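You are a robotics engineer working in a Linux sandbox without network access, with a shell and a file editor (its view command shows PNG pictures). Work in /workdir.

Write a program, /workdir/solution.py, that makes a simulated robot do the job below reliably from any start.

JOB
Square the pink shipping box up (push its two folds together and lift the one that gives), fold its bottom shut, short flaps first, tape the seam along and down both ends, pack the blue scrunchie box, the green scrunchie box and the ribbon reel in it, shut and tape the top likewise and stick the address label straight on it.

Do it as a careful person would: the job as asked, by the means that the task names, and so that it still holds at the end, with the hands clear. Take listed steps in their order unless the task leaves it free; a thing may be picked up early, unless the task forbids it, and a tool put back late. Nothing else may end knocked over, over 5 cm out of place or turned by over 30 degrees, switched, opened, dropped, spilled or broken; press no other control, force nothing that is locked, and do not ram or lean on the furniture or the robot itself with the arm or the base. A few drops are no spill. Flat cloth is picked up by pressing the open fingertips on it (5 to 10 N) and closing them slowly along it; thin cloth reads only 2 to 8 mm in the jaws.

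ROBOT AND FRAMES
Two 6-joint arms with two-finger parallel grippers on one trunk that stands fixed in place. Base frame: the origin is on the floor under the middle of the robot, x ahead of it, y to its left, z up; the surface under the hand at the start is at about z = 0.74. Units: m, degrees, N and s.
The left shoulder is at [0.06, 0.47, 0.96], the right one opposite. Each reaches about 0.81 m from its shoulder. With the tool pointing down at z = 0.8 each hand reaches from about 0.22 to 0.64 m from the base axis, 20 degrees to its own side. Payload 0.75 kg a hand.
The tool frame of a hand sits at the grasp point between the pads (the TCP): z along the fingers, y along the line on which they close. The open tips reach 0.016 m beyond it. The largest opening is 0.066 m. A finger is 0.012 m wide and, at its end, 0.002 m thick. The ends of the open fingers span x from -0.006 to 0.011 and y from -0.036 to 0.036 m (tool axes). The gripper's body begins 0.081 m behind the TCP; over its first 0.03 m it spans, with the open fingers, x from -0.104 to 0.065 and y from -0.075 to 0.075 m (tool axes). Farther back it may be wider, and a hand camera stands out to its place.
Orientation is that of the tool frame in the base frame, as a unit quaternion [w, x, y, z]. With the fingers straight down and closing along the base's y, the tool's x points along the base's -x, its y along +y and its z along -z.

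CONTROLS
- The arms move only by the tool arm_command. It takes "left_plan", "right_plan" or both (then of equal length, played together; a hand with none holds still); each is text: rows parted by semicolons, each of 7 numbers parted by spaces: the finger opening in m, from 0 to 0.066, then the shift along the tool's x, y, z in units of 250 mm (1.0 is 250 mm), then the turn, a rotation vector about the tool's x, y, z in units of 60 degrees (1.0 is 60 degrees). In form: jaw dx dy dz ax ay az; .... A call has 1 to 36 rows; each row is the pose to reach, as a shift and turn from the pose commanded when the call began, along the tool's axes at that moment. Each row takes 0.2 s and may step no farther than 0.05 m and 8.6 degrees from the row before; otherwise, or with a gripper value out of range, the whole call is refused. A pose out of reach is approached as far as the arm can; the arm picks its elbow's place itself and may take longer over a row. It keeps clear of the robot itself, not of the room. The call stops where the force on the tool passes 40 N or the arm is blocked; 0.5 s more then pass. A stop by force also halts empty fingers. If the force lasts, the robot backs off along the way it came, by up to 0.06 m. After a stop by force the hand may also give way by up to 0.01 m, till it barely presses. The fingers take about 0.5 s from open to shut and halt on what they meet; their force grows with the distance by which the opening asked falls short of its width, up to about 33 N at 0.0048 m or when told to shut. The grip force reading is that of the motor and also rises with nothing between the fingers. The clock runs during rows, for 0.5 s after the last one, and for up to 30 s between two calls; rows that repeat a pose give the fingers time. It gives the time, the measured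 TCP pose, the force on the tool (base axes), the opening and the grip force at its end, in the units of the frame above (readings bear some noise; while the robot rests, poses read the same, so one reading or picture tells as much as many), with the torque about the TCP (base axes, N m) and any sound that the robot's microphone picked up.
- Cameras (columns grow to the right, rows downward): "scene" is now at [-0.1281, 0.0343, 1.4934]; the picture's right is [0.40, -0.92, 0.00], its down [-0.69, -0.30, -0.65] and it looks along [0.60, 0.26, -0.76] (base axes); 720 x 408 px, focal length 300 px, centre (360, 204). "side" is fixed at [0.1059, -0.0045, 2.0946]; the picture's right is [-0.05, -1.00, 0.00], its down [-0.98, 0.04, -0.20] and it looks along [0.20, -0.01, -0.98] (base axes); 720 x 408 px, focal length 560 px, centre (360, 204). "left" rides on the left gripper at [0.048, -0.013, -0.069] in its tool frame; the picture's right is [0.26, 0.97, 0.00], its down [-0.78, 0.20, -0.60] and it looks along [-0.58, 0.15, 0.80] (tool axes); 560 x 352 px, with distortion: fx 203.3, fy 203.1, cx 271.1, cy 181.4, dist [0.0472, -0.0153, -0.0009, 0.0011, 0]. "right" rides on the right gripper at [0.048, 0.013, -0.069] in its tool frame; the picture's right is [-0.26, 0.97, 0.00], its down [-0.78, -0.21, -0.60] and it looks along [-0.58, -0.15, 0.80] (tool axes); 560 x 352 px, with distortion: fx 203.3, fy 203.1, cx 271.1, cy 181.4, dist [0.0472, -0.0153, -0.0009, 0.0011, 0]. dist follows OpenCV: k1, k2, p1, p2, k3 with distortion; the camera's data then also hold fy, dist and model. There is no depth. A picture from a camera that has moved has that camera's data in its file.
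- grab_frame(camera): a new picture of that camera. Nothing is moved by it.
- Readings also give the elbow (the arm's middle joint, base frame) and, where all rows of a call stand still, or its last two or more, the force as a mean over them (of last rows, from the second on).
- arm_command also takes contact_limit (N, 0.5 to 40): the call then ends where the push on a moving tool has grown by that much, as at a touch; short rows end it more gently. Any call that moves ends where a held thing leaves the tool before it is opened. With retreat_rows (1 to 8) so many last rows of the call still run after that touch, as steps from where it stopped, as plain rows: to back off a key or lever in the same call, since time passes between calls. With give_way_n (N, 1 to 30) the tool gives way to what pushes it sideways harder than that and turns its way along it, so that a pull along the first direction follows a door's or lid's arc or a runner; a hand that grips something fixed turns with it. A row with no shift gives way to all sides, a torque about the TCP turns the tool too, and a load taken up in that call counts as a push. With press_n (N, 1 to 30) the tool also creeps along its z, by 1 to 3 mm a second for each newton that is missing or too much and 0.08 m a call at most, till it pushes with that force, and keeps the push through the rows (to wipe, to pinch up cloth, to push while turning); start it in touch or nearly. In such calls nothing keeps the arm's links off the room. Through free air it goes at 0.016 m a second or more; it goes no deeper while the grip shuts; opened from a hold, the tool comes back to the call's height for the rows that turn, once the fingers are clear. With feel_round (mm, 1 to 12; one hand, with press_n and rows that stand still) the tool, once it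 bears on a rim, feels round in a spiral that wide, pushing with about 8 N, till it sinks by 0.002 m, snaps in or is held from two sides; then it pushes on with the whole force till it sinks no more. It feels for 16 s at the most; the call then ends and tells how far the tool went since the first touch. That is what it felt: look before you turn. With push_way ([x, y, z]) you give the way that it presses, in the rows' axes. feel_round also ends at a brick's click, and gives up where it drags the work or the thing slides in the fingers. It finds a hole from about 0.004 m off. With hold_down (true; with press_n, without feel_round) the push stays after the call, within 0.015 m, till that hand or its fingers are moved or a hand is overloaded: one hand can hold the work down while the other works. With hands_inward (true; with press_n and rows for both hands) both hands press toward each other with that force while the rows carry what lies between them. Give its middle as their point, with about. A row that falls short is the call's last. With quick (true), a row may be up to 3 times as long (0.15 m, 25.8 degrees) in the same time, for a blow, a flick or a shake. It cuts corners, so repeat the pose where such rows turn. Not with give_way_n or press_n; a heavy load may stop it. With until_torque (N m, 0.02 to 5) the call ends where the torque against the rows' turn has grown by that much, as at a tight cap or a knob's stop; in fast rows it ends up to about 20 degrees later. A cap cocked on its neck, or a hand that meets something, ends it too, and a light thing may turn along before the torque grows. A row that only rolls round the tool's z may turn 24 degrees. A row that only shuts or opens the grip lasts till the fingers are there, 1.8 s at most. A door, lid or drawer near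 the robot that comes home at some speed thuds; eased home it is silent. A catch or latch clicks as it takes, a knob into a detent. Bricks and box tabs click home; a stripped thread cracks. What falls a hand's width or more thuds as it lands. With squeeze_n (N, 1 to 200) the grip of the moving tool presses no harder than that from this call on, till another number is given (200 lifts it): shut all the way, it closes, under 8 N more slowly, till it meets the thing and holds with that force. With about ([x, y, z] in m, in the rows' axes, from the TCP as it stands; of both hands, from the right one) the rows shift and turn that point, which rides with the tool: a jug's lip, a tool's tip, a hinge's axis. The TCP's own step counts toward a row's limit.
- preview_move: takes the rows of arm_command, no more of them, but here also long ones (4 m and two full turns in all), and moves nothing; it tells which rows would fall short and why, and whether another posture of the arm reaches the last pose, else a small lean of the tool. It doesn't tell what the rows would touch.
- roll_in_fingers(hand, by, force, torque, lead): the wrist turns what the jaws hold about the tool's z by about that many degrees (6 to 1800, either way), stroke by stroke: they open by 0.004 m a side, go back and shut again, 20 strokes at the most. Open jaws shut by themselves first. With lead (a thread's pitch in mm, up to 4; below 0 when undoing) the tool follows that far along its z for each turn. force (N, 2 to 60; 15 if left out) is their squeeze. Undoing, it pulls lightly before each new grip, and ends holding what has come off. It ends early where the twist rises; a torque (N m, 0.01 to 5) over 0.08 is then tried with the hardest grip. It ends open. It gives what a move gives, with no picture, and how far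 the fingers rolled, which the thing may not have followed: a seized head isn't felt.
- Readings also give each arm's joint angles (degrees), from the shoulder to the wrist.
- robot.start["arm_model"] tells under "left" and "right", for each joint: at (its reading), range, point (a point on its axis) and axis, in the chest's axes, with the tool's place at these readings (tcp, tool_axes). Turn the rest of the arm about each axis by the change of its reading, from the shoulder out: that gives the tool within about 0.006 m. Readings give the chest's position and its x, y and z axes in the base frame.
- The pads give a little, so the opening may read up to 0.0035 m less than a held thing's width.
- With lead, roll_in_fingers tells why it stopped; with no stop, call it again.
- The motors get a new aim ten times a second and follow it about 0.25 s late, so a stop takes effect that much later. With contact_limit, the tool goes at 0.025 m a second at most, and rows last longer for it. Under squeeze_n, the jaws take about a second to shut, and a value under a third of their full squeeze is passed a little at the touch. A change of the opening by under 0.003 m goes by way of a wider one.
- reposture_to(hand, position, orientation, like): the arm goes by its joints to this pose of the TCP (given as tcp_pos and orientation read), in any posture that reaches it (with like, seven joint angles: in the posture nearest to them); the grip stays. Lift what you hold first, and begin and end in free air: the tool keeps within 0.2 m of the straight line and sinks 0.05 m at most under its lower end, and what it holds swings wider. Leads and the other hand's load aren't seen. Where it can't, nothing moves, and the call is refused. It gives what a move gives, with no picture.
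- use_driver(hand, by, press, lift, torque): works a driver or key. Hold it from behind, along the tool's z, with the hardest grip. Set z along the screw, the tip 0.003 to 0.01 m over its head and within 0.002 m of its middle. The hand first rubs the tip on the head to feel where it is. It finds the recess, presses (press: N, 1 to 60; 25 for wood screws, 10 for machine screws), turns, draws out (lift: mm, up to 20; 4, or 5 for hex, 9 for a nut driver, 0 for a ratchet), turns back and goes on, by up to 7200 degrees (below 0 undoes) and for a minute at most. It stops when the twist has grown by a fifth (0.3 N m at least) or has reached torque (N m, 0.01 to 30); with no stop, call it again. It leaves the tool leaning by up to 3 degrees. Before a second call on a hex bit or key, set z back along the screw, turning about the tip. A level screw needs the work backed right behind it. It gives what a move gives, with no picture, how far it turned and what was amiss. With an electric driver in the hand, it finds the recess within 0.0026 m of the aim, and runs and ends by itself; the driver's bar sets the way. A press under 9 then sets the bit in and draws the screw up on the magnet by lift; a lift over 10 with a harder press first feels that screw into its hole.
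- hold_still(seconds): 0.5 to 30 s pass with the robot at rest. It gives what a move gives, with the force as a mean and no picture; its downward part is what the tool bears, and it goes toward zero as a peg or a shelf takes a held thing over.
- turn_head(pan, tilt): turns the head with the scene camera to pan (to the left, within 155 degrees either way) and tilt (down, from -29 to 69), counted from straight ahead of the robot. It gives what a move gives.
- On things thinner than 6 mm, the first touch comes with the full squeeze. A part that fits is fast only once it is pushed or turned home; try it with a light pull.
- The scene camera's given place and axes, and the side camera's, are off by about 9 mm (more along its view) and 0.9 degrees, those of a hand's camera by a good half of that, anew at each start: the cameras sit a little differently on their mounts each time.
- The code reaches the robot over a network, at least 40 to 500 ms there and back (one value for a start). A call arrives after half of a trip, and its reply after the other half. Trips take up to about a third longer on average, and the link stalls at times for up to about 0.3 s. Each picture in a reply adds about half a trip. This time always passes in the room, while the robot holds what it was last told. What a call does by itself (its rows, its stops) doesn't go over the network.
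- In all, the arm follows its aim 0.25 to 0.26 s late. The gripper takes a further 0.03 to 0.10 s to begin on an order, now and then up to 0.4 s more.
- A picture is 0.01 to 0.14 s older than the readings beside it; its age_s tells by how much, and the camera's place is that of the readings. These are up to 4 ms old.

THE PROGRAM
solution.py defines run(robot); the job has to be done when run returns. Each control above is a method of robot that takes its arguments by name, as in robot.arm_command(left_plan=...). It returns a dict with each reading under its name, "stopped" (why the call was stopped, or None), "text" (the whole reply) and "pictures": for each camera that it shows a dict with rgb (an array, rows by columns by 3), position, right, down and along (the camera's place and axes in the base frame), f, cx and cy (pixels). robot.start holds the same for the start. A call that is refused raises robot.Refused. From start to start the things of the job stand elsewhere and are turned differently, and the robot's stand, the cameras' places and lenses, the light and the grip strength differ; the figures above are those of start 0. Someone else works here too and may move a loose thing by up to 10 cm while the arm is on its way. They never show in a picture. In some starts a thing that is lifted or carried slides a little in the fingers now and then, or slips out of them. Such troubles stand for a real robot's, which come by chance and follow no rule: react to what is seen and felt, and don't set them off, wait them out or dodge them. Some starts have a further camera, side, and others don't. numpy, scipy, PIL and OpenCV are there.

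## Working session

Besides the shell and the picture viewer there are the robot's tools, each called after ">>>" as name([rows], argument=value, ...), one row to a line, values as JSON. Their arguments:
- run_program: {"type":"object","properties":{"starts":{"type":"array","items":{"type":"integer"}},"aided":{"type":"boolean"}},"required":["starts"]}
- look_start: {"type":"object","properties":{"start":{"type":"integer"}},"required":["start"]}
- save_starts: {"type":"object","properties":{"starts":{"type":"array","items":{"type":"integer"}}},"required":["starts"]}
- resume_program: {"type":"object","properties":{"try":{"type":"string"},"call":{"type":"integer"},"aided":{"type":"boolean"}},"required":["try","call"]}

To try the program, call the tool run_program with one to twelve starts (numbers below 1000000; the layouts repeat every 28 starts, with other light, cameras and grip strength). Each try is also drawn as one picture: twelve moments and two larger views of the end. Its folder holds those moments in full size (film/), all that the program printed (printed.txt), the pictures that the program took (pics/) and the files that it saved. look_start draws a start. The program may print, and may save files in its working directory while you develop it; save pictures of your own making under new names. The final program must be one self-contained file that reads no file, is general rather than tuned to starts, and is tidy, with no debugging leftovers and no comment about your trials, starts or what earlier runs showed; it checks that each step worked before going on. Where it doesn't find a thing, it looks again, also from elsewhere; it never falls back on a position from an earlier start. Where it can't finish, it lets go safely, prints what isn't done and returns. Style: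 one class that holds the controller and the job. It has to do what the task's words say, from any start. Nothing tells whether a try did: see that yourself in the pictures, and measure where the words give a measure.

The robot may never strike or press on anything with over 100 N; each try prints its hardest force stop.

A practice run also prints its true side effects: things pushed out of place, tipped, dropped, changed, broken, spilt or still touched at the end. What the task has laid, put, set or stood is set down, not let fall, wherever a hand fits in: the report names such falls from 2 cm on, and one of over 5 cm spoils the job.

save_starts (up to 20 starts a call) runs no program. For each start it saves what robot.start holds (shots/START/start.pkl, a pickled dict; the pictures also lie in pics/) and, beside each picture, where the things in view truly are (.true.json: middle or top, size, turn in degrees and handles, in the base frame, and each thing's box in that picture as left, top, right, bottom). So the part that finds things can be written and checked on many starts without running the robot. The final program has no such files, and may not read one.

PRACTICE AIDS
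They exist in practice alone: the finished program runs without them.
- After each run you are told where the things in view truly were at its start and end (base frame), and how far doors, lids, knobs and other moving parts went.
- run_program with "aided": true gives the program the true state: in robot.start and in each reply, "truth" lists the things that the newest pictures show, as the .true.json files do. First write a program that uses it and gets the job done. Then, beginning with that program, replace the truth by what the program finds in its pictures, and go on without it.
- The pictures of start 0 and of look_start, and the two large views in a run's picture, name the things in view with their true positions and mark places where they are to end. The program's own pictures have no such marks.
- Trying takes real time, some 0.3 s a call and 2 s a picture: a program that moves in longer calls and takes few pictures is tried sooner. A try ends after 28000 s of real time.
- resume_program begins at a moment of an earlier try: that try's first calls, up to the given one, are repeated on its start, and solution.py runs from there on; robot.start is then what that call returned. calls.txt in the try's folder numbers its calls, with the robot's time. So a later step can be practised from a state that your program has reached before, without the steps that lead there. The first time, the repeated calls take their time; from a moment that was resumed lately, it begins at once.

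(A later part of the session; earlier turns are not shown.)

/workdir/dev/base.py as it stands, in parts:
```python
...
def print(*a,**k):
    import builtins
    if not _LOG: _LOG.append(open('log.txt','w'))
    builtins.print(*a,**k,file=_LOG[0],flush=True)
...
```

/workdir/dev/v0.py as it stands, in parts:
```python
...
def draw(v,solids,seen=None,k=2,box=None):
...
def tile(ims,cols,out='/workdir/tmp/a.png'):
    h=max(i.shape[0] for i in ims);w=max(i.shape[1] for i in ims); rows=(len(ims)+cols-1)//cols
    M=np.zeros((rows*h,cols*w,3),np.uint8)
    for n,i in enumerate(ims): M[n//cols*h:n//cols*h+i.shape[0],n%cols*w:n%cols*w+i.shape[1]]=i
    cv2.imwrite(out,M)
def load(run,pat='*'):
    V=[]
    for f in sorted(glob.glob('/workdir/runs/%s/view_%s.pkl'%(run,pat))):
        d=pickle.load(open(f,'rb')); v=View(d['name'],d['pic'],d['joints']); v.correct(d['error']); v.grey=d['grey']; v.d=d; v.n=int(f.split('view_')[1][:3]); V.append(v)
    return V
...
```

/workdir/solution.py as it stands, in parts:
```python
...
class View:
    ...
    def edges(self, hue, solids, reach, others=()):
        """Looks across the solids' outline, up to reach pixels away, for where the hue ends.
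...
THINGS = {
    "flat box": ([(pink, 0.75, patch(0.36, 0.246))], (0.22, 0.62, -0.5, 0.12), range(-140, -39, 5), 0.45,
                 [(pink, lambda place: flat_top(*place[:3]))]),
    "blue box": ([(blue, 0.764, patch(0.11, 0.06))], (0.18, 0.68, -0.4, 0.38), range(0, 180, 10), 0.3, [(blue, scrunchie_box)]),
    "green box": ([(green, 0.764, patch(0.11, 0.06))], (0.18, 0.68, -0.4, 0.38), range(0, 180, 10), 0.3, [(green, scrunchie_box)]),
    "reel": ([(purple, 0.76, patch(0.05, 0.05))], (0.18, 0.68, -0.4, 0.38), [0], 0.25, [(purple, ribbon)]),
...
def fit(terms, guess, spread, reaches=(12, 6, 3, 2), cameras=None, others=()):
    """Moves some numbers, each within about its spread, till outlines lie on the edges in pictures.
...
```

```bash
cd /workdir/dev; cat p4_items.py p7_tape.py p9_job.py
```

```text
    # ------------------------------------------------------------------ the things to pack

    def item_grip(self, name, place, side, hold, tilt):
        """Pose of a hand that holds an item across, leans over toward the bearing side and tilts across that."""
        m, (lean, off) = heading(side), hold
        R = turned(tilt * m) @ tool(-cos(lean) * UP - sin(lean) * m, x=m)
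        tip = vec(*place[:2], 0.753) if name == "reel" else vec(*place[:2], 0.76 - 0.00025 * abs(tilt)) - off * m
        return tip - R @ TIP, R

    def item_grips(self, hand, name, place, holds, least=0.004):
        """The grips (side, hold, tilt) with which a hand can take an item at a place, each after its merit, best first."""
        found = []
        for side, hold in product(range(0, 360, 30) if name == "reel" else (place[2], place[2] + 180), holds):
            for tilt in (0,) if name == "reel" else (0, -7, 7, -15, 15):
                p, R = self.item_grip(name, place, side, hold, tilt)
                room = self.fits(hand, [(p, R), (p + 0.06 * UP, R)], jaw=0.06, ignore=(name, "table"), stretch=0.585)
                if room > least:
                    twist = abs(self.posture(hand, p, R)[5])
                    found.append((min(room, 0.02) - 2e-5 * twist - 1e-3 * HOLDS.index(hold) - 3e-4 * abs(tilt), (side, hold, tilt)))
                if room > 0.012:
                    break
        return sorted(found, reverse=True)

    def in_the_way(self, name, place):
        """Whether an item lies where the box is worked on, or where the left hand cannot take it for packing."""
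        corners = brick(*footprint(name, place)[0][:5], 0)
        return np.any((corners[:, 1] < 0.05) & (corners[:, 0] < 0.54)) or not self.item_grips("left", name, place, [PACKING])

    def free_spots(self, name, low):
        """Free places for an item on the table to the left of y = low, those that leave most room for others first."""
        near, left = self.edges
        spots = []
        for x, y, yaw in product(np.arange(near + 0.032, 0.5, 0.012), np.arange(low + 0.028, left - 0.025, 0.012),
                                 [0] if name == "reel" else (0, 90, 45, 135)):
            _, _, _, length, width, _ = footprint(name, vec(x, y, yaw))[0]
            rim = np.array([(u * length, v * width, 0) for u, v in product((-0.5, -0.25, 0, 0.25, 0.5), (-0.5, 0, 0.5))])
            rim = vec(x, y, 0.745) + rim @ rz(yaw).T
            gap = min(gap_to(wall, rim).min() for other, walls in self.walls.items() if other not in (name, "table") for wall in walls)
            if gap > 0.015 and rim[:, 0].min() > near + 0.004 and low < rim[:, 1].min() and rim[:, 1].max() < left - 0.008:
                spots.append((rim[:, 0].max() - 0.6 * min(rim[:, 1].min(), low + 0.07) - 0.5 * min(gap, 0.04), x, y, yaw))
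        return [vec(*spot[1:]) for spot in sorted(spots)]

    def plan_removal(self, name, low):
        """A hand, a grip, and a place left of y = low with the grip there; the right hand only brings an item nearer to the left."""
        was = self.things[name]
        settled = [other for other in ITEMS if other != name and other in self.things and not self.in_the_way(other, self.things[other])]
        hand = "left" if self.item_grips("left", name, was, HOLDS, -0.005) else "right"
        spots = self.free_spots(name, low if hand == "left" else -0.06)
        options = []
        for merit, grip in self.item_grips(hand, name, was, HOLDS, -0.005)[:3]:
            for spot in spots:
                ends = self.item_grips(hand, name, spot, grip[1:2])
                later = ends and self.item_grips("left", name, spot, [PACKING])
                if later:
                    self.put_on_map(name, spot)
                    if not any(self.in_the_way(other, self.things[other]) for other in settled):
                        worth = min(merit, 0.006) + min(ends[0][0], later[0][0], 0.006) - 1e-4 * abs(later[0][1][2])
                        options.append((worth, -len(options), (hand, grip, spot, ends[0][1])))
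                    self.put_on_map(name, was)
                    if options and options[-1][0] == min(merit, 0.006) + 0.006:
                        break
        return max(options)[2] if options else None

    def take_item(self, hand, name, grip):
        """Takes an item and lifts it a little."""
        seen = self.things[name]
        p, R = self.item_grip(name, seen, *grip)
        self.jaw[hand] = OPEN
        self.bring(**{hand: (p + 0.06 * UP, R)})
        if not self.confirm(name, self.look(hand)) or np.linalg.norm(self.things[name][:2] - seen[:2]) > 0.015:
            raise Failed(f"the {name} is no longer where it was")
        side = grip[0] + (0 if name == "reel" else wrap(self.things[name][2] - grip[0], 180))
        p, R = self.item_grip(name, self.things[name], side, *grip[1:])
        self.move(hand, p + 0.03 * UP, R, speed=0.08)
        self.learn(hand)
        down = self.go(**{hand: [(p + 0.009 * UP,), (None,), (None, None, 0.059), (p,)]}, speed=0.04)
        if not down or self.short(hand)[2] > 0.008 or not self.clasp(hand, 0.028, 0.058):
            self.go(**{hand: [(None, None, OPEN)] * 2 + [(p + 0.06 * UP,)]})
            raise Failed(f"the fingers missed the {name}")
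        level = self.item_grip(name, self.things[name], side, grip[1], 0)
        body = brick(*footprint(name, self.things[name])[0][:5], 0.034)
        self.carried[hand] = 0.04, TIP, (body - level[0]) @ level[1]
        del self.things[name], self.walls[name]
        self.carry(hand, name, 0.02, [(p + 0.05 * UP,)], speed=0.08)

    def set_down(self, hand, name, spot, grip):
        p, R = self.item_grip(name, spot, *grip)
        p = p + 0.0006 * abs(grip[2]) * UP
        self.bring(**{hand: (p + 0.05 * UP, R)})
        self.carry(hand, name, 0.02, [(p + 0.012 * UP,), (p + 0.0005 * UP,)], speed=0.05)
        self.grip(hand, 0.061)
        self.carried[hand] = None
        self.shift(hand, 0.06 * UP, speed=0.1)
        self.put_on_map(name, spot)

    def remove(self, name, hand, grip, spot, end_grip):
        self.take_item(hand, name, grip)
        self.set_down(hand, name, spot, end_grip)
        if hand == "right":
            self.park(hand)

    def clear_table(self):
        """Moves the things to pack out of the way, to where the left hand can take them later."""
        moved = set()
        for _ in range(6):
            names = [name for name in ITEMS if name not in moved and self.in_the_way(name, self.things[name])]
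            names.sort(key=lambda name: (name == "reel", -self.things[name][1]))
            plans = ((name, self.plan_removal(name, low)) for low in (0.054, 0.03) for name in names)
            name, plan = next(((name, plan) for name, plan in plans if plan), (None, None))
            if not plan:
                return
            self.remove(name, *plan)
            if plan[0] == "left":
                moved.add(name)

    # ------------------------------------------------------------------ taping

    def gun_grip_at(self, place):
        """Pose of the right hand on the handle of a gun that lies at this place."""
        u = heading(place[2])
        return vec(*place[:2], 0) + rz(place[2]) @ GUN_GRIP, tool(cos(55) * u - sin(55) * UP, x=-u)

    def take_gun(self, attempt):
        if attempt:
            self.survey("gun", hands=["right"])
        seen = self.things["gun"]
        p, R = self.gun_grip_at(seen)
        self.jaw["right"] = 0.05
        self.bring(right=(p - 0.06 * R[:, 2] + 0.06 * UP, R @ ry(-10)), raised=True)
        if not self.confirm("gun", self.look("right")) or np.linalg.norm(self.things["gun"][:2] - seen[:2]) > 0.02:
            raise Failed("the tape gun is no longer where it was")
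        self.err("gun")
        place = self.things["gun"]
        p, R = self.gun_grip_at(place)
        self.move("right", p - 0.045 * R[:, 2], R, speed=0.1)
        self.learn("right")
        if not self.move("right", p, speed=0.06) or not self.clasp("right", 0.019, 0.025):
            raise Failed("the fingers missed the tape gun's handle")
        self.gun_axes = R.T @ rz(place[2]) @ ry(3)
        if self.gun_home is None:
            self.gun_home = place
        body = np.vstack([*gun_handle((0, 0, 0)), gun_roll((0, 0, 0))[0][::3], ROLLER + 0.027 * UP, ROLLER - 0.027 * UP])
        self.carried["right"] = 0.3, self.gun_axes @ vec(0.07, 0.015, 0), (body - GUN_GRIP) @ self.gun_axes.T
        self.contact["right"] = self.gun_axes @ (ROLLER - GUN_GRIP)
        del self.walls["gun"]
        self.carry("right", "tape gun", 0.015, [(p + 0.02 * UP,), (p + 0.12 * UP, R @ ry(-20))], speed=0.08)

    def return_gun(self):
        p, R = self.gun_grip_at(self.gun_home)
        self.bring(right=(p + 0.12 * UP, R @ ry(-20)), raised=True)
        self.go(right=[(p + 0.02 * UP, R), (p + 0.001 * UP,)], speed=0.06)
        self.carried["right"], self.contact["right"] = None, TIP
        self.grip("right", 0.05)
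        self.go(right=[(p - 0.05 * R[:, 2],), (p - 0.06 * R[:, 2] + 0.1 * UP, R @ ry(-15))])
        self.put_on_map("gun", self.gun_home)

    def gun_pose(self, along, height, lean, against=0.0, down=0.0):
        """Way point of the right hand that has the roller's middle this far along the seam and over the flaps,
        and pushes with it along the seam and down. The gun is turned off square only as far as the arm needs."""
        c, e, n = self.frame()
        square = np.column_stack([sin(lean) * e - cos(lean) * UP, cos(lean) * e + sin(lean) * UP, -n]) @ self.gun_axes.T
        for turn in range(10):
            R = rz(-turn * np.sign(along)) @ square
            p = c + along * e + (0.003 + height) * UP - R @ self.contact["right"]
            q = inverse("right", p, R, vec(0, 0, 0, 0, -1e6, 0))
            if q is not None and q[2] > 28 and q[3] > 0 and within_limits(q - self.offset["right"], 2):
                break
        return p, R, None, against * e - down * UP

    def see_held_gun(self):
        """Measures how the gun sits in the hand."""
        view, (p, R) = self.look("scene"), self.here("right")

        def placed(points, slip):
            return p + slip[3:] + (points - GUN_GRIP + vec(slip[1], 0, slip[2])) @ (R @ self.gun_axes @ ry(slip[0])).T

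        terms = [(view, hue, lambda slip, shape=shape: [placed(shape((0, 0, 0))[0], slip)]) for hue, shape in THINGS["gun"][4]]
        slip, _, agree = fit(terms, np.zeros(6), (4, 0.004, 0.003, 0.003, 0.003, 0.003), (10, 6, 3, 2))
        self.gun_note(slip, agree, placed)
        if agree.mean() > 0.3:
            self.contact["right"] = (placed(ROLLER, slip) - p) @ R
            self.gun_axes = self.gun_axes @ ry(slip[0])

    def roll(self, *spots, speed=0.035):
        """Takes the roller through these spots (see gun_pose)."""
        self.carry("right", "tape gun", 0.015, [self.gun_pose(*spot) for spot in spots], speed=speed, turn=15)
        self.roll_note()

    def lay_tape(self, attempt):
        """With the left hand holding the flaps: rolls tape up the right end, along the seam and down the left end.
        True if it went on in one piece."""
        wall, top, push = END + 0.005 - 0.002 * attempt, 0.006 - 0.001 * attempt, 9
        self.bring(right=self.gun_pose(END + 0.03, 0.055, 10), raised=True)
        self.see_held_gun()
        self.go(left=(None, None, None, -22 * UP))
        self.see_standing()
        self.save("t%d" % self.upright)
        self.roll((END + 0.031, 0.03, 10), (END + 0.025, -0.045, 10), speed=0.08)
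        self.learn("right")
        self.roll((wall, -0.045, 10), (wall, -0.045, 10, -push), (wall, -0.002, 10, -push))
        self.heard = []
        self.roll((END + 0.004, 0.016, 10), (END - 0.008, 0.015, 11), (END - 0.01, top + 0.001, 13, 0, push), (0.024, top, 20, 0, push))
        c, e, n = self.frame()
        slant = tool(0.65 * e - 0.55 * n - 0.52 * UP, x=-UP)
        spot = c - 0.05 * e + 0.056 * n + 0.003 * UP - slant @ TIP
        self.shift("left", 0.04 * UP)
        self.go(left=[(spot + 0.035 * UP, slant, 0.0)])
        self.go(left=[(spot + 0.012 * UP,), (spot,), (spot, None, None, -20 * UP)], speed=0.05)
        self.see_standing()
        self.roll((-0.06, top - 0.002, 25, 0, push), (-END + 0.004, top - 0.003, 28, 0, push))
        self.roll((-END - 0.012, top - 0.001, 28, 0, 4), (-END - 0.03, 0.006, 32), (-END - 0.028, -0.004, 48), (-END - 0.027, -0.016, 52))
        self.roll((-wall - 0.005, -0.017, 54), (-wall - 0.005, -0.017, 54, push))
        whole = "snap" not in self.heard
        self.roll((-wall - 0.003, -0.03, 58, push), (-wall - 0.002, -0.044, 61, push))
        self.roll((-wall - 0.005, -0.044, 61), (-END - 0.03, -0.04, 52), (-END - 0.04, -0.025, 35), (-END - 0.035, 0.04, 20))
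        self.roll((0, 0.06, 20), (0.1, 0.06, 10), speed=0.08)
        self.shift("left", 0.06 * UP)
        return whole

    def tape_missing(self):
        """The parts of the box on which the cameras see no tape where it should be."""
        c, e, n = self.frame()
        self.jaw.update(dict.fromkeys(HANDS, OPEN))
        self.bring(*[(c - 0.18 * inward + 0.085 * UP, tool(cos(70) * inward - sin(70) * UP, x=-inward)) for inward in (e, -e)])
        views = {hand: self.look(hand) for hand in HANDS}
        self.park(*HANDS)
        self.see_standing()
        c, e, n = self.frame()
        parts = {"seam": (self.look("scene"), [c + along * e + 0.004 * UP for along in np.linspace(-0.09, 0.09, 19)])}
        for hand in HANDS:
            parts[hand + " end"] = views[hand], [c + MIRROR[hand] * END * e - down * UP for down in np.linspace(0.012, 0.032, 5)]
        self.tape_note(parts)
        return [name for name, (view, line) in parts.items()
                if np.mean([view.share(amber, spot + np.outer((-0.005, 0, 0.005), n)).mean() > 0.3 for spot in line]) < 0.9]

    def tape(self, attempt):
        """Tapes the shut flaps and puts the gun back."""
        if attempt:
            self.see_standing()
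            hold, slant = self.seam_hold()
            self.jaw["left"] = OPEN
            self.bring(left=(hold + 0.07 * UP, slant), raised=True)
            self.go(left=[(hold + 0.012 * UP,), (hold,), (hold, None, None, -10 * UP)], speed=0.06)
        self.persist(self.take_gun, ["right"])
        try:
            whole = self.lay_tape(attempt)
        finally:
            self.return_gun()
        missing = self.tape_missing()
        if missing:
            raise Failed("no tape is seen on the " + " and the ".join(missing))
        if not whole:
            raise Failed("the tape tore on the way")

    # ------------------------------------------------------------------ the job

    def persist(self, step, hands=HANDS, tries=4):
        """Runs a step; where it fails, backs the hands off and tries again."""
        for attempt in range(tries):
            try:
                return step(attempt)
            except Failed as trouble:
                print(f"Try {attempt + 1}: {trouble}.")
                self.withdraw(*hands)
                if attempt == tries - 1 or isinstance(trouble, Spoilt):
                    raise

    def steps(self):
        return [("measuring the table", self.calibrate), ("opening the box", self.open_flat), ("standing it up", self.stand_up),
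                ("squaring it", self.square), ("shutting its bottom", self.shut), ("taping its bottom", self.tape),
                ("turning it over", self.turn_over), *((f"packing the {name}", partial(self.pack, name)) for name in ITEMS),
                ("shutting its top", self.shut), ("taping its top", self.tape), ("labelling it", self.stick_label)]

    def work(self):
        self.last = self.robot.turn_head(pan=-5, tilt=52)
        self.park(*HANDS)
        steps = self.steps()
        for done, (_, step) in enumerate(steps):
            try:
                self.persist(step)
            except (Failed, self.robot.Refused) as trouble:
                print(f"Stopped, as {trouble}. Not done: {', '.join(name for name, _ in steps[done:])}.")
                return
        print("The box is packed, taped and labelled.")
```

```bash
cd /workdir/dev; cat p8_pack.py p6_box.py
```

```text
    # ------------------------------------------------------------------ packing and labelling

    def in_box(self, name):
        """Looks into the box; true if the item is there."""
        c, e, n = self.frame()
        self.bring(left=(c - 0.02 * e - 0.02 * n + 0.13 * UP, tool(0.3 * e - UP, x=-n)))
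        spots = [c + along * e + across * n - 0.05 * UP for along, across in product(np.arange(-0.1, 0.1, 0.004), np.arange(-0.07, 0.07, 0.004))]
        area = self.look("left").share(THINGS[name][4][0][0], np.array(spots)).sum() * 0.004**2
        self.note("area %.1f" % (1e4 * area))
        return area > 0.0005

    def lower_into_box(self, name):
        """Sets the held item in its place: the scrunchie boxes side by side, the reel on them between the short flaps."""
        along, across, floor, tilt = {"blue box": (0.04, 0.011, 0.748, 15), "green box": (-0.028, 0.011, 0.748, -7), "reel": (0, 0.025, 0.782, 4)}[name]

        def poses():
            c, e, n = self.frame()
            (p, R), (_, steep) = (self.item_grip(name, c + along * e + across * n, self.box[2] - 90, PACKING, angle) for angle in (tilt, tilt + 15))
            p = p + (floor - TABLE + 0.0007 * abs(tilt)) * UP
            return (vec(*p[:2], 0.97), steep), (vec(*p[:2], 0.9), R), (p + 0.02 * UP, R), (p, R)

        self.bring(left=poses()[0])
        self.see_standing()
        high, inside, low, down = poses()
        self.carry("left", name, 0.02, [high, inside], speed=0.06)
        self.learn("left")
        self.carry("left", name, 0.02, [low, down], speed=0.04)
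        self.note("down")
        self.grip("left", 0.061)
        self.carried["left"] = None
        self.go(left=[inside, high], speed=0.08)

    def pack(self, name, attempt):
        if attempt:
            self.see_standing()
            if self.in_box(name):
                return
        self.park("left")
        self.survey(name)
        if not self.item_grips("left", name, self.things[name], [PACKING], -0.005):
            plan = self.plan_removal(name, 0.054)
            if plan:
                self.remove(name, *plan)
        was = self.things[name]
        grips = self.item_grips("left", name, was, [PACKING], -0.005)
        if not grips:
            raise Failed(f"the {name} lies where it cannot be taken for packing")
        self.take_item("left", name, grips[0][1])
        try:
            self.lower_into_box(name)
        finally:
            if self.carried["left"] and self.width("left") > 0.02:
                self.set_down("left", name, was, grips[0][1])
        if not self.in_box(name):
            raise Failed(f"the {name} is not in the box")
        self.items_note()

    def label_grip(self, middle, yaw, hold, back=0.0, roll=0.0):
        """Pose of the left hand on the near edge of a label that lies there. hold gives the side on which
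        it is pinched, how steeply the fingers point down, and how far they are swung round."""
        side, pitch, swing = hold
        ahead, aside = heading(yaw), side * heading(yaw + 90)
        R = tool(cos(pitch) * ahead - sin(pitch) * UP, x=aside) @ rz(roll) @ ry(swing)
        return middle - (PINCH[0] + back) * ahead + PINCH[1] * aside - R @ TIP, R

    def take_label(self, attempt):
        """Pinches the label's free edge and rocks it loose from its feeder; gives the hold (see label_grip)."""
        self.survey("label")
        seen = self.things["label"]
        self.jaw["left"] = 0.02
        self.bring(left=(vec(*seen[:2], 0.9) - 0.085 * heading(seen[2]), tool(0.2 * heading(seen[2]) - UP, x=-heading(seen[2]))))
        if not self.confirm("label", self.look("left")):
            raise Failed("the label is no longer where it was")
        self.err("label")
        middle, yaw = vec(*self.things["label"][:2], 0.8155), self.things["label"][2]

        def room(hold):
            way = [self.label_grip(middle, yaw, hold, back, roll) for back, roll in ((0.035, 0), (0, 0), (0, 20), (0, -20))]
            return min(self.fits("left", way, ignore=["label"], stretch=0.59), 0.01)

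        hold = max(((side, pitch, swing) for swing in (0, 15, -15, 30, -30) for pitch in (15, 25) for side in (1, -1)), key=room)
        log('hold',hold,room(hold))
        self.bring(left=self.label_grip(middle + 0.03 * UP, yaw, hold, 0.05))
        self.go(left=[self.label_grip(middle, yaw, hold, 0.035)], speed=0.08)
        self.learn("left")
        self.go(left=[self.label_grip(middle, yaw, hold)], speed=0.05)
        self.grip("left", 0)
        self.label_note("shut")
        for roll in (12, -12, 20, -20, 30, -30):
            self.go(left=[self.label_grip(middle, yaw, hold, roll=roll)], speed=0.04, turn=15)
            self.label_note("rolled %d" % roll)
            self.go(left=[self.label_grip(middle, yaw, hold)], speed=0.04, turn=15)
            self.label_note("back")
            level = self.tip("left")[2]
            self.go(left=[self.label_grip(middle + 0.007 * UP, yaw, hold)], speed=0.04)
            self.label_note("lifted %.1f" % (1e3 * (self.tip("left")[2] - level)))
            if self.tip("left")[2] > level + 0.003:
                p, R = self.aim("left")
                self.carried["left"] = 0.0, TIP, (brick(*middle[:2], yaw, 0.06, 0.076, 0, middle[2]) - p) @ R
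                self.go(left=[self.label_grip(middle + 0.03 * UP, yaw, hold), self.label_grip(middle + 0.07 * UP, yaw, hold, 0.05)], speed=0.06)
                return hold
            self.go(left=[self.label_grip(middle, yaw, hold)], speed=0.04)
        self.go(left=[(None, None, 0.02)] * 3 + [self.label_grip(middle, yaw, hold, 0.04)], speed=0.05)
        raise Failed("the label does not come off its feeder")

    def see_label(self, middle, near, far):
        """Measures with the right hand's camera a label that is about here and along the box (see bent_label).
        Gives its middle, its yaw and the rise of its far part, or None."""
        view = self.look("right")
        fits = [fit([(view, white, lambda x: bent_label(x[:3], x[3], near, x[4]))], (*middle, self.box[2] + turn, rise),
                    (0.006, 0.006, 0.002, 8, 1 + np.ptp(far) / 3), (20, 12, 6, 3, 2)) for turn, rise in product((0, -15, 15), far)]
        x, _, agree = max(fits, key=lambda result: result[2][0])
        self.label_note("seen %s %s %.2f" % (f3(x[:3]), f1(x[3:]), agree[0]))
        return (x[:3], *x[3:]) if agree[0] > 0.3 else None

    def stick_label(self, attempt):
        """Lays the label square on the near flap and presses it down."""
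        side, _, swing = self.take_label(attempt)
        hold = side, 45, swing
        self.save("l")
        self.see_standing()
        c, e, n = self.frame()
        middle, yaw = c - 0.033 * n + CARD * UP, self.box[2]
        lookout = middle + 0.085 * e + 0.1 * UP, tool(-0.15 * e - UP, x=e), OPEN
        self.jaw["right"] = OPEN
        self.bring(left=self.label_grip(middle + 0.07 * UP, yaw, hold))
        self.go(left=[self.label_grip(middle + 0.03 * UP, yaw, hold)], speed=0.08)
        self.learn("left")
        self.bring(right=lookout)
        held = middle + 0.027 * UP + self.short("left")
        seen = self.see_label(held, 45, (-25, 0, 25))
        if not seen and self.width("left") < 0.00015:
            raise Failed("the label is not in the fingers")
        seen = seen or (held, yaw, 0)
        turn = yaw - seen[1]
        aim = middle - rz(turn) @ (seen[0] - held) * (1, 1, 0)
        drawn = 0.04 * (1 - cos(min(seen[2], 0))) * e
        self.go(left=[self.label_grip(aim + over * UP + part * drawn, yaw + turn, hold) for over, part in ((0.022, 1), (0.012, 0.4), (0.003, 0))], speed=0.03)
        self.label_note("laid")
        slant = tool(-0.7 * e - UP, x=e)

        def tip(along, over, jaw=None, push=0):
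            return middle + along * e + (0.002 + over) * UP - slant @ TIP, slant, jaw, -push * UP

        def press(along, jaw):
            return [tip(along, 0.008, jaw), tip(along, 0), tip(along, 0, push=10), tip(along, 0, push=10), tip(along, 0), tip(along, 0.008)]

        self.go(right=[tip(0.035, 0.04, 0.048), *press(0.02, 0.048), *press(0.004, 0.048)[:4]], speed=0.06)
        self.label_note("pressed")
        self.grip("left", 0.008)
        p, R = self.aim("left")
        back = self.label_grip(aim, yaw + turn, (side, 45, 0))[1][:, 2]
        self.go(left=[(p + 0.002 * UP - 0.03 * back,), (p + 0.02 * UP - 0.1 * back,)], speed=0.03)
        self.carried["left"] = None
        self.label_note("let go")
        self.park("left")
        self.go(right=[tip(0.004, 0), tip(0.004, 0.005), tip(-0.02, 0.005), *press(-0.02, 0.048)[1:]], speed=0.06)
        self.label_note("smoothed")
        self.go(right=[tip(-0.02, 0.012, 0.0)] + [(None,)] * 3 + [row for along in (-0.02, 0, 0.02) for row in press(along, 0.0)], speed=0.06)
        self.go(right=[lookout])
        seen = self.see_label(middle, 0, (0,))
        self.park("right")
        if not seen or abs(seen[1] - self.box[2]) > 8:
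            raise Spoilt("the label is not seen to sit straight on the box")

    # ------------------------------------------------------------------ squaring, folding and turning the box

    def short_flap_grips(self, place, over=0.0):
        """Poses of both hands on the upright short flaps of the box as it stands upside down."""
        c, e, t = vec(*place[:2], 0.962 + over), heading(place[2]), heading(place[2] + place[3])
        lean = np.interp(place[3], (27, 100), (20, 0))
        return (c - LONG / 2 * e, tool(sin(lean) * t - cos(lean) * UP, x=-t)), (c + LONG / 2 * e, tool(-UP, x=-t))

    def square(self, attempt):
        """Takes the box by its short flaps and bends its walls so far past square that they spring back to it."""
        if attempt:
            self.see_standing(doubt=2)
        self.jaw.update(left=0.03, right=0.03)
        self.bring(*self.short_flap_grips(self.box, 0.065))
        self.see_standing("scene", *HANDS)
        was = self.box
        self.both([self.short_flap_grips(was, over) for over in (0.05, 0)], speed=0.08)
        self.both([[(None, None, 0.0)] * 2] * 3)
        self.note("gripped %.1f %.1f" % (1e3 * self.width("left"), 1e3 * self.width("right")))
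        if not all(0.001 < self.width(hand) < 0.008 for hand in HANDS):
            raise Failed("the fingers missed the short flaps")
        places = [vec(*(was[:3] + min(1, 1.5 * part) * (SQUARE_PLACE - was[:3])), was[3] + part * (148 - was[3])) for part in np.linspace(0, 1, 7)]
        bent = self.both([self.short_flap_grips(place) for place in places[1:]], turn=30)
        if bent:
            self.wait(2.5 + 8 * attempt)
            self.note("bent")
            self.set_box((*SQUARE_PLACE, 90))
            self.both([self.short_flap_grips((*SQUARE_PLACE, angle)) for angle in (120, 93)], turn=30)
        self.both([[(None, None, 0.03)] * 2] * 3 + [[(self.aim(hand)[0] + 0.06 * UP,) for hand in HANDS]])
        self.see_standing("scene", *HANDS, doubt=2)
        if abs(self.box[3] - 90) > 5:
            raise Failed("the box is not square")

    def fold_short_flaps(self, seconds):
        """Bends both short flaps far into the box and holds them there, so that they stay down."""
        def poses(angle, radius, gap=0.0, push=0.0):
            c, e, n = self.frame()
            pair = []
            for inward in (e, -e):
                lean = np.interp(angle, (90, 150), (25, 8))
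                R = tool(sin(lean) * inward - cos(lean) * UP, x=-n)
                along, out = cos(angle) * UP + sin(angle) * inward, sin(angle) * UP - cos(angle) * inward
                tip = c - CARD * UP - 0.104 * inward + radius * along + (0.005 + gap) * out
                pair.append((tip - R @ TIP, R, 0.0, -push * out))
            return pair

        self.jaw.update(left=0.0, right=0.0)
        self.bring(*poses(0, 0.115, 0.02))
        self.both([poses(0, 0.095, 0.018), poses(0, 0.045, 0.014), poses(0, 0.045)])
        angles = np.linspace(18, 134 if self.upright else 143, 8)
        folded = self.both([poses(angle, np.interp(angle, (90, 143), (0.045, 0.04)), 0, 4) for angle in angles], speed=0.1)
        self.note("bent")
        if folded:
            self.wait(seconds)
            self.both([poses(110, 0.045), poses(85, 0.045), poses(70, 0.045, 0.02)], speed=0.1)
        self.flaps[1::2] = 80
        e = self.frame()[1]
        self.go(**{hand: (self.aim(hand)[0] + 0.06 * UP + 0.05 * MIRROR[hand] * e, None, None, FREE) for hand in HANDS})
        self.note("short flaps")
        if not folded:
            raise Failed("the short flaps do not fold")

    def long_flap_grip(self, side, angle, back=0.0):
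        """Pose of the left hand on the end of the far (side 1) or near (-1) long flap, folded in by angle."""
        c, e, n = self.frame()
        out = cos(angle) * UP - side * sin(angle) * n
        R = tool(cos(20) * e - sin(20) * out, x=-out)
        return c + side * SHORT / 2 * n - 0.085 * e + 0.048 * out - back * R[:, 2] - 0.002 * UP, R

    def take_long_flap(self, side):
        angle = self.flaps[1 + side]
        self.go(left=[(*self.long_flap_grip(side, angle, 0.05), 0.046 if angle else 0.03), self.long_flap_grip(side, angle)], speed=0.08)
        if not self.clasp("left", 0.001, 0.008):
            raise Failed("the fingers missed a long flap")

    def turn_long_flap(self, side):
        """Folds the held flap most of the way; if it jams, takes it back."""
        for angles in (np.maximum((15, 30), self.flaps[1 + side]), (45, 60, 73)):
            if not self.go(left=[self.long_flap_grip(side, angle) for angle in angles], turn=25) or np.linalg.norm(self.short("left")) > 0.02:
                self.note("jam")
                self.go(left=[self.long_flap_grip(side, self.flaps[1 + side])], turn=25)
                raise Failed("a long flap jams")
            self.note("long %d w%.1f" % (angles[-1], 1e3 * self.width("left")))
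        self.flaps[1 + side] = 38

    def shut(self, attempt):
        """Folds the short flaps, then the long ones, and leaves the left hand holding them down."""
        if attempt:
            self.see_standing(doubt=2)
        self.fold_short_flaps(24 if self.upright or attempt else 16)
        self.save("g%d" % self.upright)
        p, R = self.long_flap_grip(1, self.flaps[2], 0.07)
        self.park("right")
        self.jaw.update(left=0.03, right=OPEN)
        self.bring(left=(p + 0.03 * UP, R), raised=True)
        self.see_standing()
        self.take_long_flap(1)
        self.set_box((*TAPING_PLACE, self.box[3]))
        self.carry("left", "box", 0.001, [self.long_flap_grip(1, self.flaps[2])], speed=0.06, turn=15)
        c, e, n = self.frame()
        level = tool(-UP, x=n)
        self.bring(right=(c + 0.05 * n + 0.14 * UP, level))
        self.see_standing("scene", "right")
        c, e, n = self.frame()
        spot = c - 0.035 * n - level @ TIP
        self.go(right=[(spot + 0.11 * UP,), (spot + 0.04 * UP,)], speed=0.1)
        self.learn("right")
        self.go(right=[(spot - self.short("right") * (1, 1, 0) - 0.009 * UP,)], speed=0.05)
        self.note("pressed")
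        self.turn_long_flap(1)
        beyond = spot + 0.04 * e + 0.065 * n
        self.go(right=[(spot + 0.045 * UP,), (beyond + 0.045 * UP,), (beyond + 0.02 * UP,)], speed=0.1)
        self.go(left=[(None, None, 0.012)] * 2 + [self.long_flap_grip(1, 73, 0.06)], speed=0.1)
        self.go(left=[(*self.long_flap_grip(-1, self.flaps[0], 0.07), 0.03)], right=[(beyond - 0.001 * UP,)])
        self.take_long_flap(-1)
        self.turn_long_flap(-1)
        self.wait(4)
        self.go(left=[self.long_flap_grip(-1, 57), self.long_flap_grip(-1, 40), (None, None, 0.016), (None, None, 0.016),
                      self.long_flap_grip(-1, 40, 0.06)], turn=30)
        hold, slant = self.seam_hold()
        self.go(left=[(hold - 0.07 * e - 0.025 * n + 0.075 * UP, slant, OPEN), (hold - 0.025 * n + 0.07 * UP,)])
        self.go(left=[(hold - 0.014 * n + 0.04 * UP,), (hold + 0.012 * UP,), (hold,), (hold, None, None, -10 * UP)], speed=0.06)
        self.go(right=[(beyond + 0.04 * UP,), (beyond + 0.08 * UP + 0.05 * e - 0.03 * n, tool(-UP, x=n + 0.6 * e))])
        self.note("held")
        if abs(self.short("left")[2]) > 0.012:
            raise Failed("the long flaps do not lie shut")
        self.flaps[:] = 90
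        self.set_box(self.box)

    def seam_hold(self):
        """Pose of the open left hand with a fingertip on each shut long flap."""
        c, e, _ = self.frame()
        R = tool(cos(20) * e - sin(20) * UP, x=-UP)
        return c - 0.06 * e + 0.007 * UP - R @ TIP, R

    def turn_over(self, attempt):
        """Takes the box between both hands by its ends and stands it on its taped bottom."""
        def poses(middle, yaw, roll, gap=-0.002, push=11):
            e, down = heading(yaw), sin(roll) * heading(yaw + 90) - cos(roll) * UP
            pitch = (28 if roll < 90 else 40) * cos(roll)
            axes = [tool(cos(pitch) * inward + sin(pitch) * down, x=down) for inward in (e, -e)]
            return [(middle - (END + 0.0055 * abs(sin(pitch)) + gap) * inward - R @ TIP, R, OPEN, push * inward) for inward, R in zip((e, -e), axes)]

        def carry(way, **options):
            if not self.both(way, **options) or self.span() < LONG - 0.006:
                raise Failed("the box did not stay between the hands")
            self.note("carried %.0f" % (1e3 * self.span()))

        self.see_standing()
        self.jaw.update(dict.fromkeys(HANDS, OPEN))
        self.bring(*poses(self.frame()[0] - 0.02 * UP, self.box[2], 0, 0.05, 0), raised=True)
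        self.see_standing()
        start, yaw = self.frame()[0] - 0.062 * UP, self.box[2]
        self.both([poses(start, yaw, 0, gap, 0) for gap in (0.03, 0.012)], speed=0.08)
        self.learn(*HANDS)
        carry([poses(start, yaw, 0, 0, 0), poses(start, yaw, 0), poses(start + 0.02 * UP, yaw, 0)], speed=0.04)
        high, end = vec(0.36, -0.12, 0.92), vec(*PACKING_PLACE[:2], TABLE + 0.065)
        carry([poses(high, -80, roll) for roll in range(0, 181, 10)] + [poses(end + 0.025 * UP, PACKING_PLACE[2], 180)], speed=0.08, turn=30)
        carry([poses(end - 0.003 * UP, PACKING_PLACE[2], 180)], speed=0.03)
        self.both([poses(end + over * UP, PACKING_PLACE[2], 180, gap, 0) for over, gap in ((0, 0.003), (0, 0.02), (0.08, 0.06))], speed=0.06)
        self.upright, self.flaps[:] = True, 0
        self.set_box((*PACKING_PLACE, self.box[3]))
        self.park(*HANDS)
        self.see_standing(doubt=1.5)
```

```bash
cd /workdir/dev; cat v0.py tp.py; ls ../runs/083_start8 | head -80; sed -n 1,200p ../runs/083_start8/log.txt | cut -c1-170 | grep -v roll | tail -30
```

```text
import sys,pickle,glob,json,time; sys.path.insert(0,'/workdir')
exec(open('/workdir/dev/p0_head.py').read()); exec(open('/workdir/dev/p1_see.py').read())
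np.set_printoptions(precision=2,suppress=True,linewidth=170)
def draw(v,solids,seen=None,k=2,box=None):
    im=cv2.resize(np.clip(v.rgb[...,::-1],0,255).astype(np.uint8),None,fx=k,fy=k,interpolation=cv2.INTER_CUBIC)
    P=lambda p:(int(round((p[0]+.5)*k-.5)),int(round((p[1]+.5)*k-.5)))
    if solids:
        for p in v.outline(solids)[1]: cv2.circle(im,P(p),1,(255,255,0),-1)
    if seen is not None:
        for p in seen[1]: cv2.circle(im,P(p),1,(0,0,255),-1)
    if box: im=im[int(box[1]*k):int(box[3]*k),int(box[0]*k):int(box[2]*k)]
    return im
def tile(ims,cols,out='/workdir/tmp/a.png'):
    h=max(i.shape[0] for i in ims);w=max(i.shape[1] for i in ims); rows=(len(ims)+cols-1)//cols
    M=np.zeros((rows*h,cols*w,3),np.uint8)
    for n,i in enumerate(ims): M[n//cols*h:n//cols*h+i.shape[0],n%cols*w:n%cols*w+i.shape[1]]=i
    cv2.imwrite(out,M)
def load(run,pat='*'):
    V=[]
    for f in sorted(glob.glob('/workdir/runs/%s/view_%s.pkl'%(run,pat))):
        d=pickle.load(open(f,'rb')); v=View(d['name'],d['pic'],d['joints']); v.correct(d['error']); v.grey=d['grey']; v.d=d; v.n=int(f.split('view_')[1][:3]); V.append(v)
    return V
def named(tr,n): return [t for t in tr if t['name']==n]
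from v0 import *
ims=[]
for run in sys.argv[1:]:
    V=load(run); i=[k for k,v in enumerate(V) if v.d['box'] is not None and v.name=='left' and k+1<len(V) and V[k+1].name=='right' and k+3<len(V) and V[k+2].name=='scene' and V[k+3].name=='scene']
    for k in i:
        for v in (V[k],V[k+1],V[k+3]):
            b=v.d['box']; c=v.project(vec(*b[:2],0.82)); r=(110 if v.name!='scene' else 60); x0,y0=int(max(c[0]-r,0)),int(max(c[1]-r,0))
            im=np.clip(v.rgb[y0:y0+2*r,x0:x0+2*r,::-1],0,255).astype(np.uint8); ims.append(cv2.resize(im,None,fx=130/r,fy=130/r,interpolation=cv2.INTER_CUBIC))
tile(ims,6 if len(ims)>3 else 3)
calls.txt
ck_c.pkl
ck_g0.pkl
ck_s1.pkl
ck_s2.pkl
ck_s3.pkl
ck_s4.pkl
ck_s5.pkl
ck_s6.pkl
ck_s7.pkl
ck_t0.pkl
film
film.png
forces.pkl
log.txt
pics
printed.txt
solution.py
view_005_scene.pkl
view_006_scene.pkl
view_008_left.pkl
view_010_left.pkl
view_012_left.pkl
view_014_left.pkl
view_016_left.pkl
view_018_left.pkl
view_020_left.pkl
view_023_right.pkl
view_025_right.pkl
view_028_right.pkl
view_030_right.pkl
view_032_right.pkl
view_034_right.pkl
view_036_right.pkl
view_038_scene.pkl
view_039_scene.pkl
view_040_scene.pkl
view_042_left.pkl
view_052_right.pkl
view_054_right.pkl
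view_056_left.pkl
view_057_right.pkl
view_067_scene.pkl
view_069_scene.pkl
view_070_right.pkl
view_077_scene.pkl
view_079_scene.pkl
view_080_left.pkl
view_081_right.pkl
view_088_scene.pkl
view_089_left.pkl
view_090_right.pkl
view_099_scene.pkl
view_105_scene.pkl
view_106_right.pkl
view_124_right.pkl
view_130_scene.pkl
view_132_scene.pkl
view_139_scene.pkl
view_152_left.pkl
view_153_right.pkl
view_155_scene.pkl
view_156_scene.pkl
view_157_scene.pkl
view_159_scene.pkl
view_169_scene.pkl
view_171_scene.pkl
view_173_left.pkl
view_176_scene.pkl
view_178_left.pkl
view_180_scene.pkl
view_182_left.pkl
view_185_scene.pkl
view_187_left.pkl
view_189_scene.pkl
view_191_left.pkl
   #117 long 73 w2.6 t274 short [-5 -2 6] [1 -1 3] BOX [0.283 -0.194 0.864] yaw -68.0 tilt 90 Bb=89.8 Fb=66.3 Lb=90.9 Rb=89.7 Bt=2 Lt=-0.6 Rt=-1.2 Lw=88.8
   #122 held t289 short [-1 -0 1] [0 -0 1] BOX [0.282 -0.194 0.864] yaw -68.0 tilt 90 Bb=89.9 Fb=90.3 Lb=90 Rb=90 Bt=1.3 Ft=1.1 Lt=-0.6 Lw=88.8
== s5 call 122 shutting its bottom t289
   ERR gun [1 0] 1.4
   gun slip -0.1 [-2 0 0 -1 1] ag [86 52] model-true [1 -2 -4] fit-true [2 -3 -1] tilt 90
   #132 box [0.353 -0.167] [-68.2 88.9] ag [96] BOX [0.282 -0.194 0.864] yaw -68.0 tilt 90 Bb=90.3 Fb=90.3 Lb=90 Rb=90 Bt=1.3 Ft=1.1 Lt=-0.6 Lw=88.7
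== t0 call 132 
   #139 box [0.354 -0.167] [-68.0 88.4] ag [78] BOX [0.283 -0.194 0.864] yaw -68.0 tilt 90 Bb=90.3 Fb=90.3 Lb=90 Rb=90 Bt=1.2 Lt=-0.6 Lw=88.8
   #145 >> heard: snap
   #155 box [0.353 -0.168] [-67.8 88.3] ag [92] BOX [0.283 -0.194 0.864] yaw -68.0 tilt 90 Bb=90.3 Fb=90.2 Lb=90 Rb=90 Ft=1 Rt=-1.1
   tape seam 9999999999999999999 left end 99999 right end 99999
== s6 call 156 taping its bottom t379
   #157 box [0.353 -0.168] [-67.8 88.2] ag [92] BOX [0.283 -0.194 0.864] yaw -68.0 tilt 90 Bb=90.3 Fb=90.2 Lb=90 Rb=90 Ft=1 Rt=-1.1
   #159 box [0.353 -0.168] [-67.8 88.2] ag [91] BOX [0.283 -0.194 0.864] yaw -68.0 tilt 90 Bb=90.3 Fb=90.2 Lb=90 Rb=90 Ft=1 Lt=-0.6 Rt=-1.1 Lw=88.8
   #161 carried 222 t390 short [-4 1 -8] [-0 -1 2] BOX [0.281 -0.195 0.880] yaw -67.0 tilt 90 Bb=90.3 Fb=90.2 Lb=90 Rb=90 Ft=1 Lt=-0.6 Rt=-1.1 Lw=88.8
   #163 carried 223 t401 short [2 1 -1] [-2 -2 -2] BOX [0.415 -0.074 0.812] yaw -91.0 tilt 89 Bb=90.2 Fb=90.2 Lb=89.9 Rb=89.9 Ft=1 Lt=-0.5 Rt=-1.1 Lw=88.8
   #164 carried 223 t403 short [4 1 5] [-1 -2 1] BOX [0.416 -0.074 0.790] yaw -91.0 tilt 90 Bb=90.2 Fb=90.2 Lb=89.9 Rb=89.9 Ft=1 Lt=-0.5 Rt=-1.1 Lw=88.8
   #169 box [0.336 -0.075] [-90.0 89.6] ag [85] BOX [0.415 -0.074 0.790] yaw -91.0 tilt 90 Rb=89.9 Bt=0.9 Ft=1 Lt=-0.5 Rt=-1.1
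== s7 call 169 turning it over t425
confirm blue box False
FAILED #173 t431 the blue box is no longer where it was take_item:1080 < pack:1648
   #176 box [0.335 -0.076] [-89.4 90.2] ag [76] BOX [0.415 -0.074 0.790] yaw -91.0 tilt 90 Rb=89.9 Bt=0.9 Ft=1 Lt=-0.5 Rt=-1.1
   #178 area 0.0 t440 short [-2 -0 2] [-0 1 4] BOX [0.415 -0.074 0.790] yaw -91.0 tilt 90 Bb=90.2 Fb=90.2 Lb=89.9 Bt=0.9 Ft=1 Lt=-0.5 Rt=-1.1 Lw=88.8
confirm blue box False
FAILED #182 t448 the blue box is no longer where it was take_item:1080 < pack:1648
   #185 box [0.336 -0.076] [-89.2 90.3] ag [79] BOX [0.415 -0.074 0.790] yaw -91.0 tilt 90 Rb=89.9 Bt=0.9 Ft=1 Lt=-0.5 Rt=-1.1 Lw=88.8
   #187 area 0.0 t457 short [-2 -0 0] [-0 -0 2] BOX [0.415 -0.074 0.790] yaw -91.0 tilt 90 Bb=90.2 Fb=90.2 Lb=89.9 Bt=0.9 Ft=1 Lt=-0.5 Rt=-1.1 Lw=88.8
confirm blue box False
FAILED #191 t466 the blue box is no longer where it was take_item:1080 < pack:1648
CRASH Failed('the blue box is no longer where it was') take_item:1080 < pack:1648 < logged:1903 < persist:1772 < persist:1908 < do:1912 < main:1946 < run:1942
```

```bash
cd /workdir/dev; for k in 1 3 4 15 16; do ls -l --time-style=+%H:%M ../runs/083_start$k/{solution.py,log.txt,film.png,view_005_scene.pkl} | awk '{print $6}' | tr '\n' ' '; echo; done; nproc; cat > w1.py <<'E'
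from v0 import *
ims=[]
for run,n,name in (('083_start8',173,'blue box'),('083_start1',193,'blue box'),('083_start13',200,'green box'),('083_start5',303,'gun')):
    v=load(run,'%03d_*'%n)[0]; parts=THINGS[name][4]
    place,doubt,agree=fit([(v,*p) for p in parts],v.d['things'][name],(0.01,0.01,6),(16,8,4,2))
    print(run,v.d['things'][name]*(1e3,1e3,1),place*(1e3,1e3,1),doubt*(1e3,1e3,1),agree,v.grey)
    ims.append(draw(v,parts[0][1](place),v.edges(parts[0][0],parts[0][1](place),2),k=1))
tile(ims,2)
E
python3 w1.py
```

```text
00:00 22:38 22:11 22:11 
00:00 22:37 22:11 22:11 
00:00 22:53 22:11 22:12 
00:00 22:14 22:11 22:11 
00:00 22:29 22:11 22:11 
2
083_start8 [332.93 119.84  90.02] [335.73 119.86  90.34] [ 0.21 10.    0.56] [0.4] [166.27 168.48 159.48]
083_start1 [291.23 205.1   -0.79] [291.16 202.08  -1.44] [10.    0.36  0.6 ] [0.92] [169.58 154.63 133.45]
083_start13 [285.31 269.88  90.75] [286.76 269.89  90.29] [ 0.14 10.    0.39] [0.32] [190.38 187.11 175.38]
083_start5 [ 519.39 -491.26    5.69] [ 519.39 -491.26    5.69] [10. 10.  6.] [0. 0.] [160.5  160.55 147.57]
```

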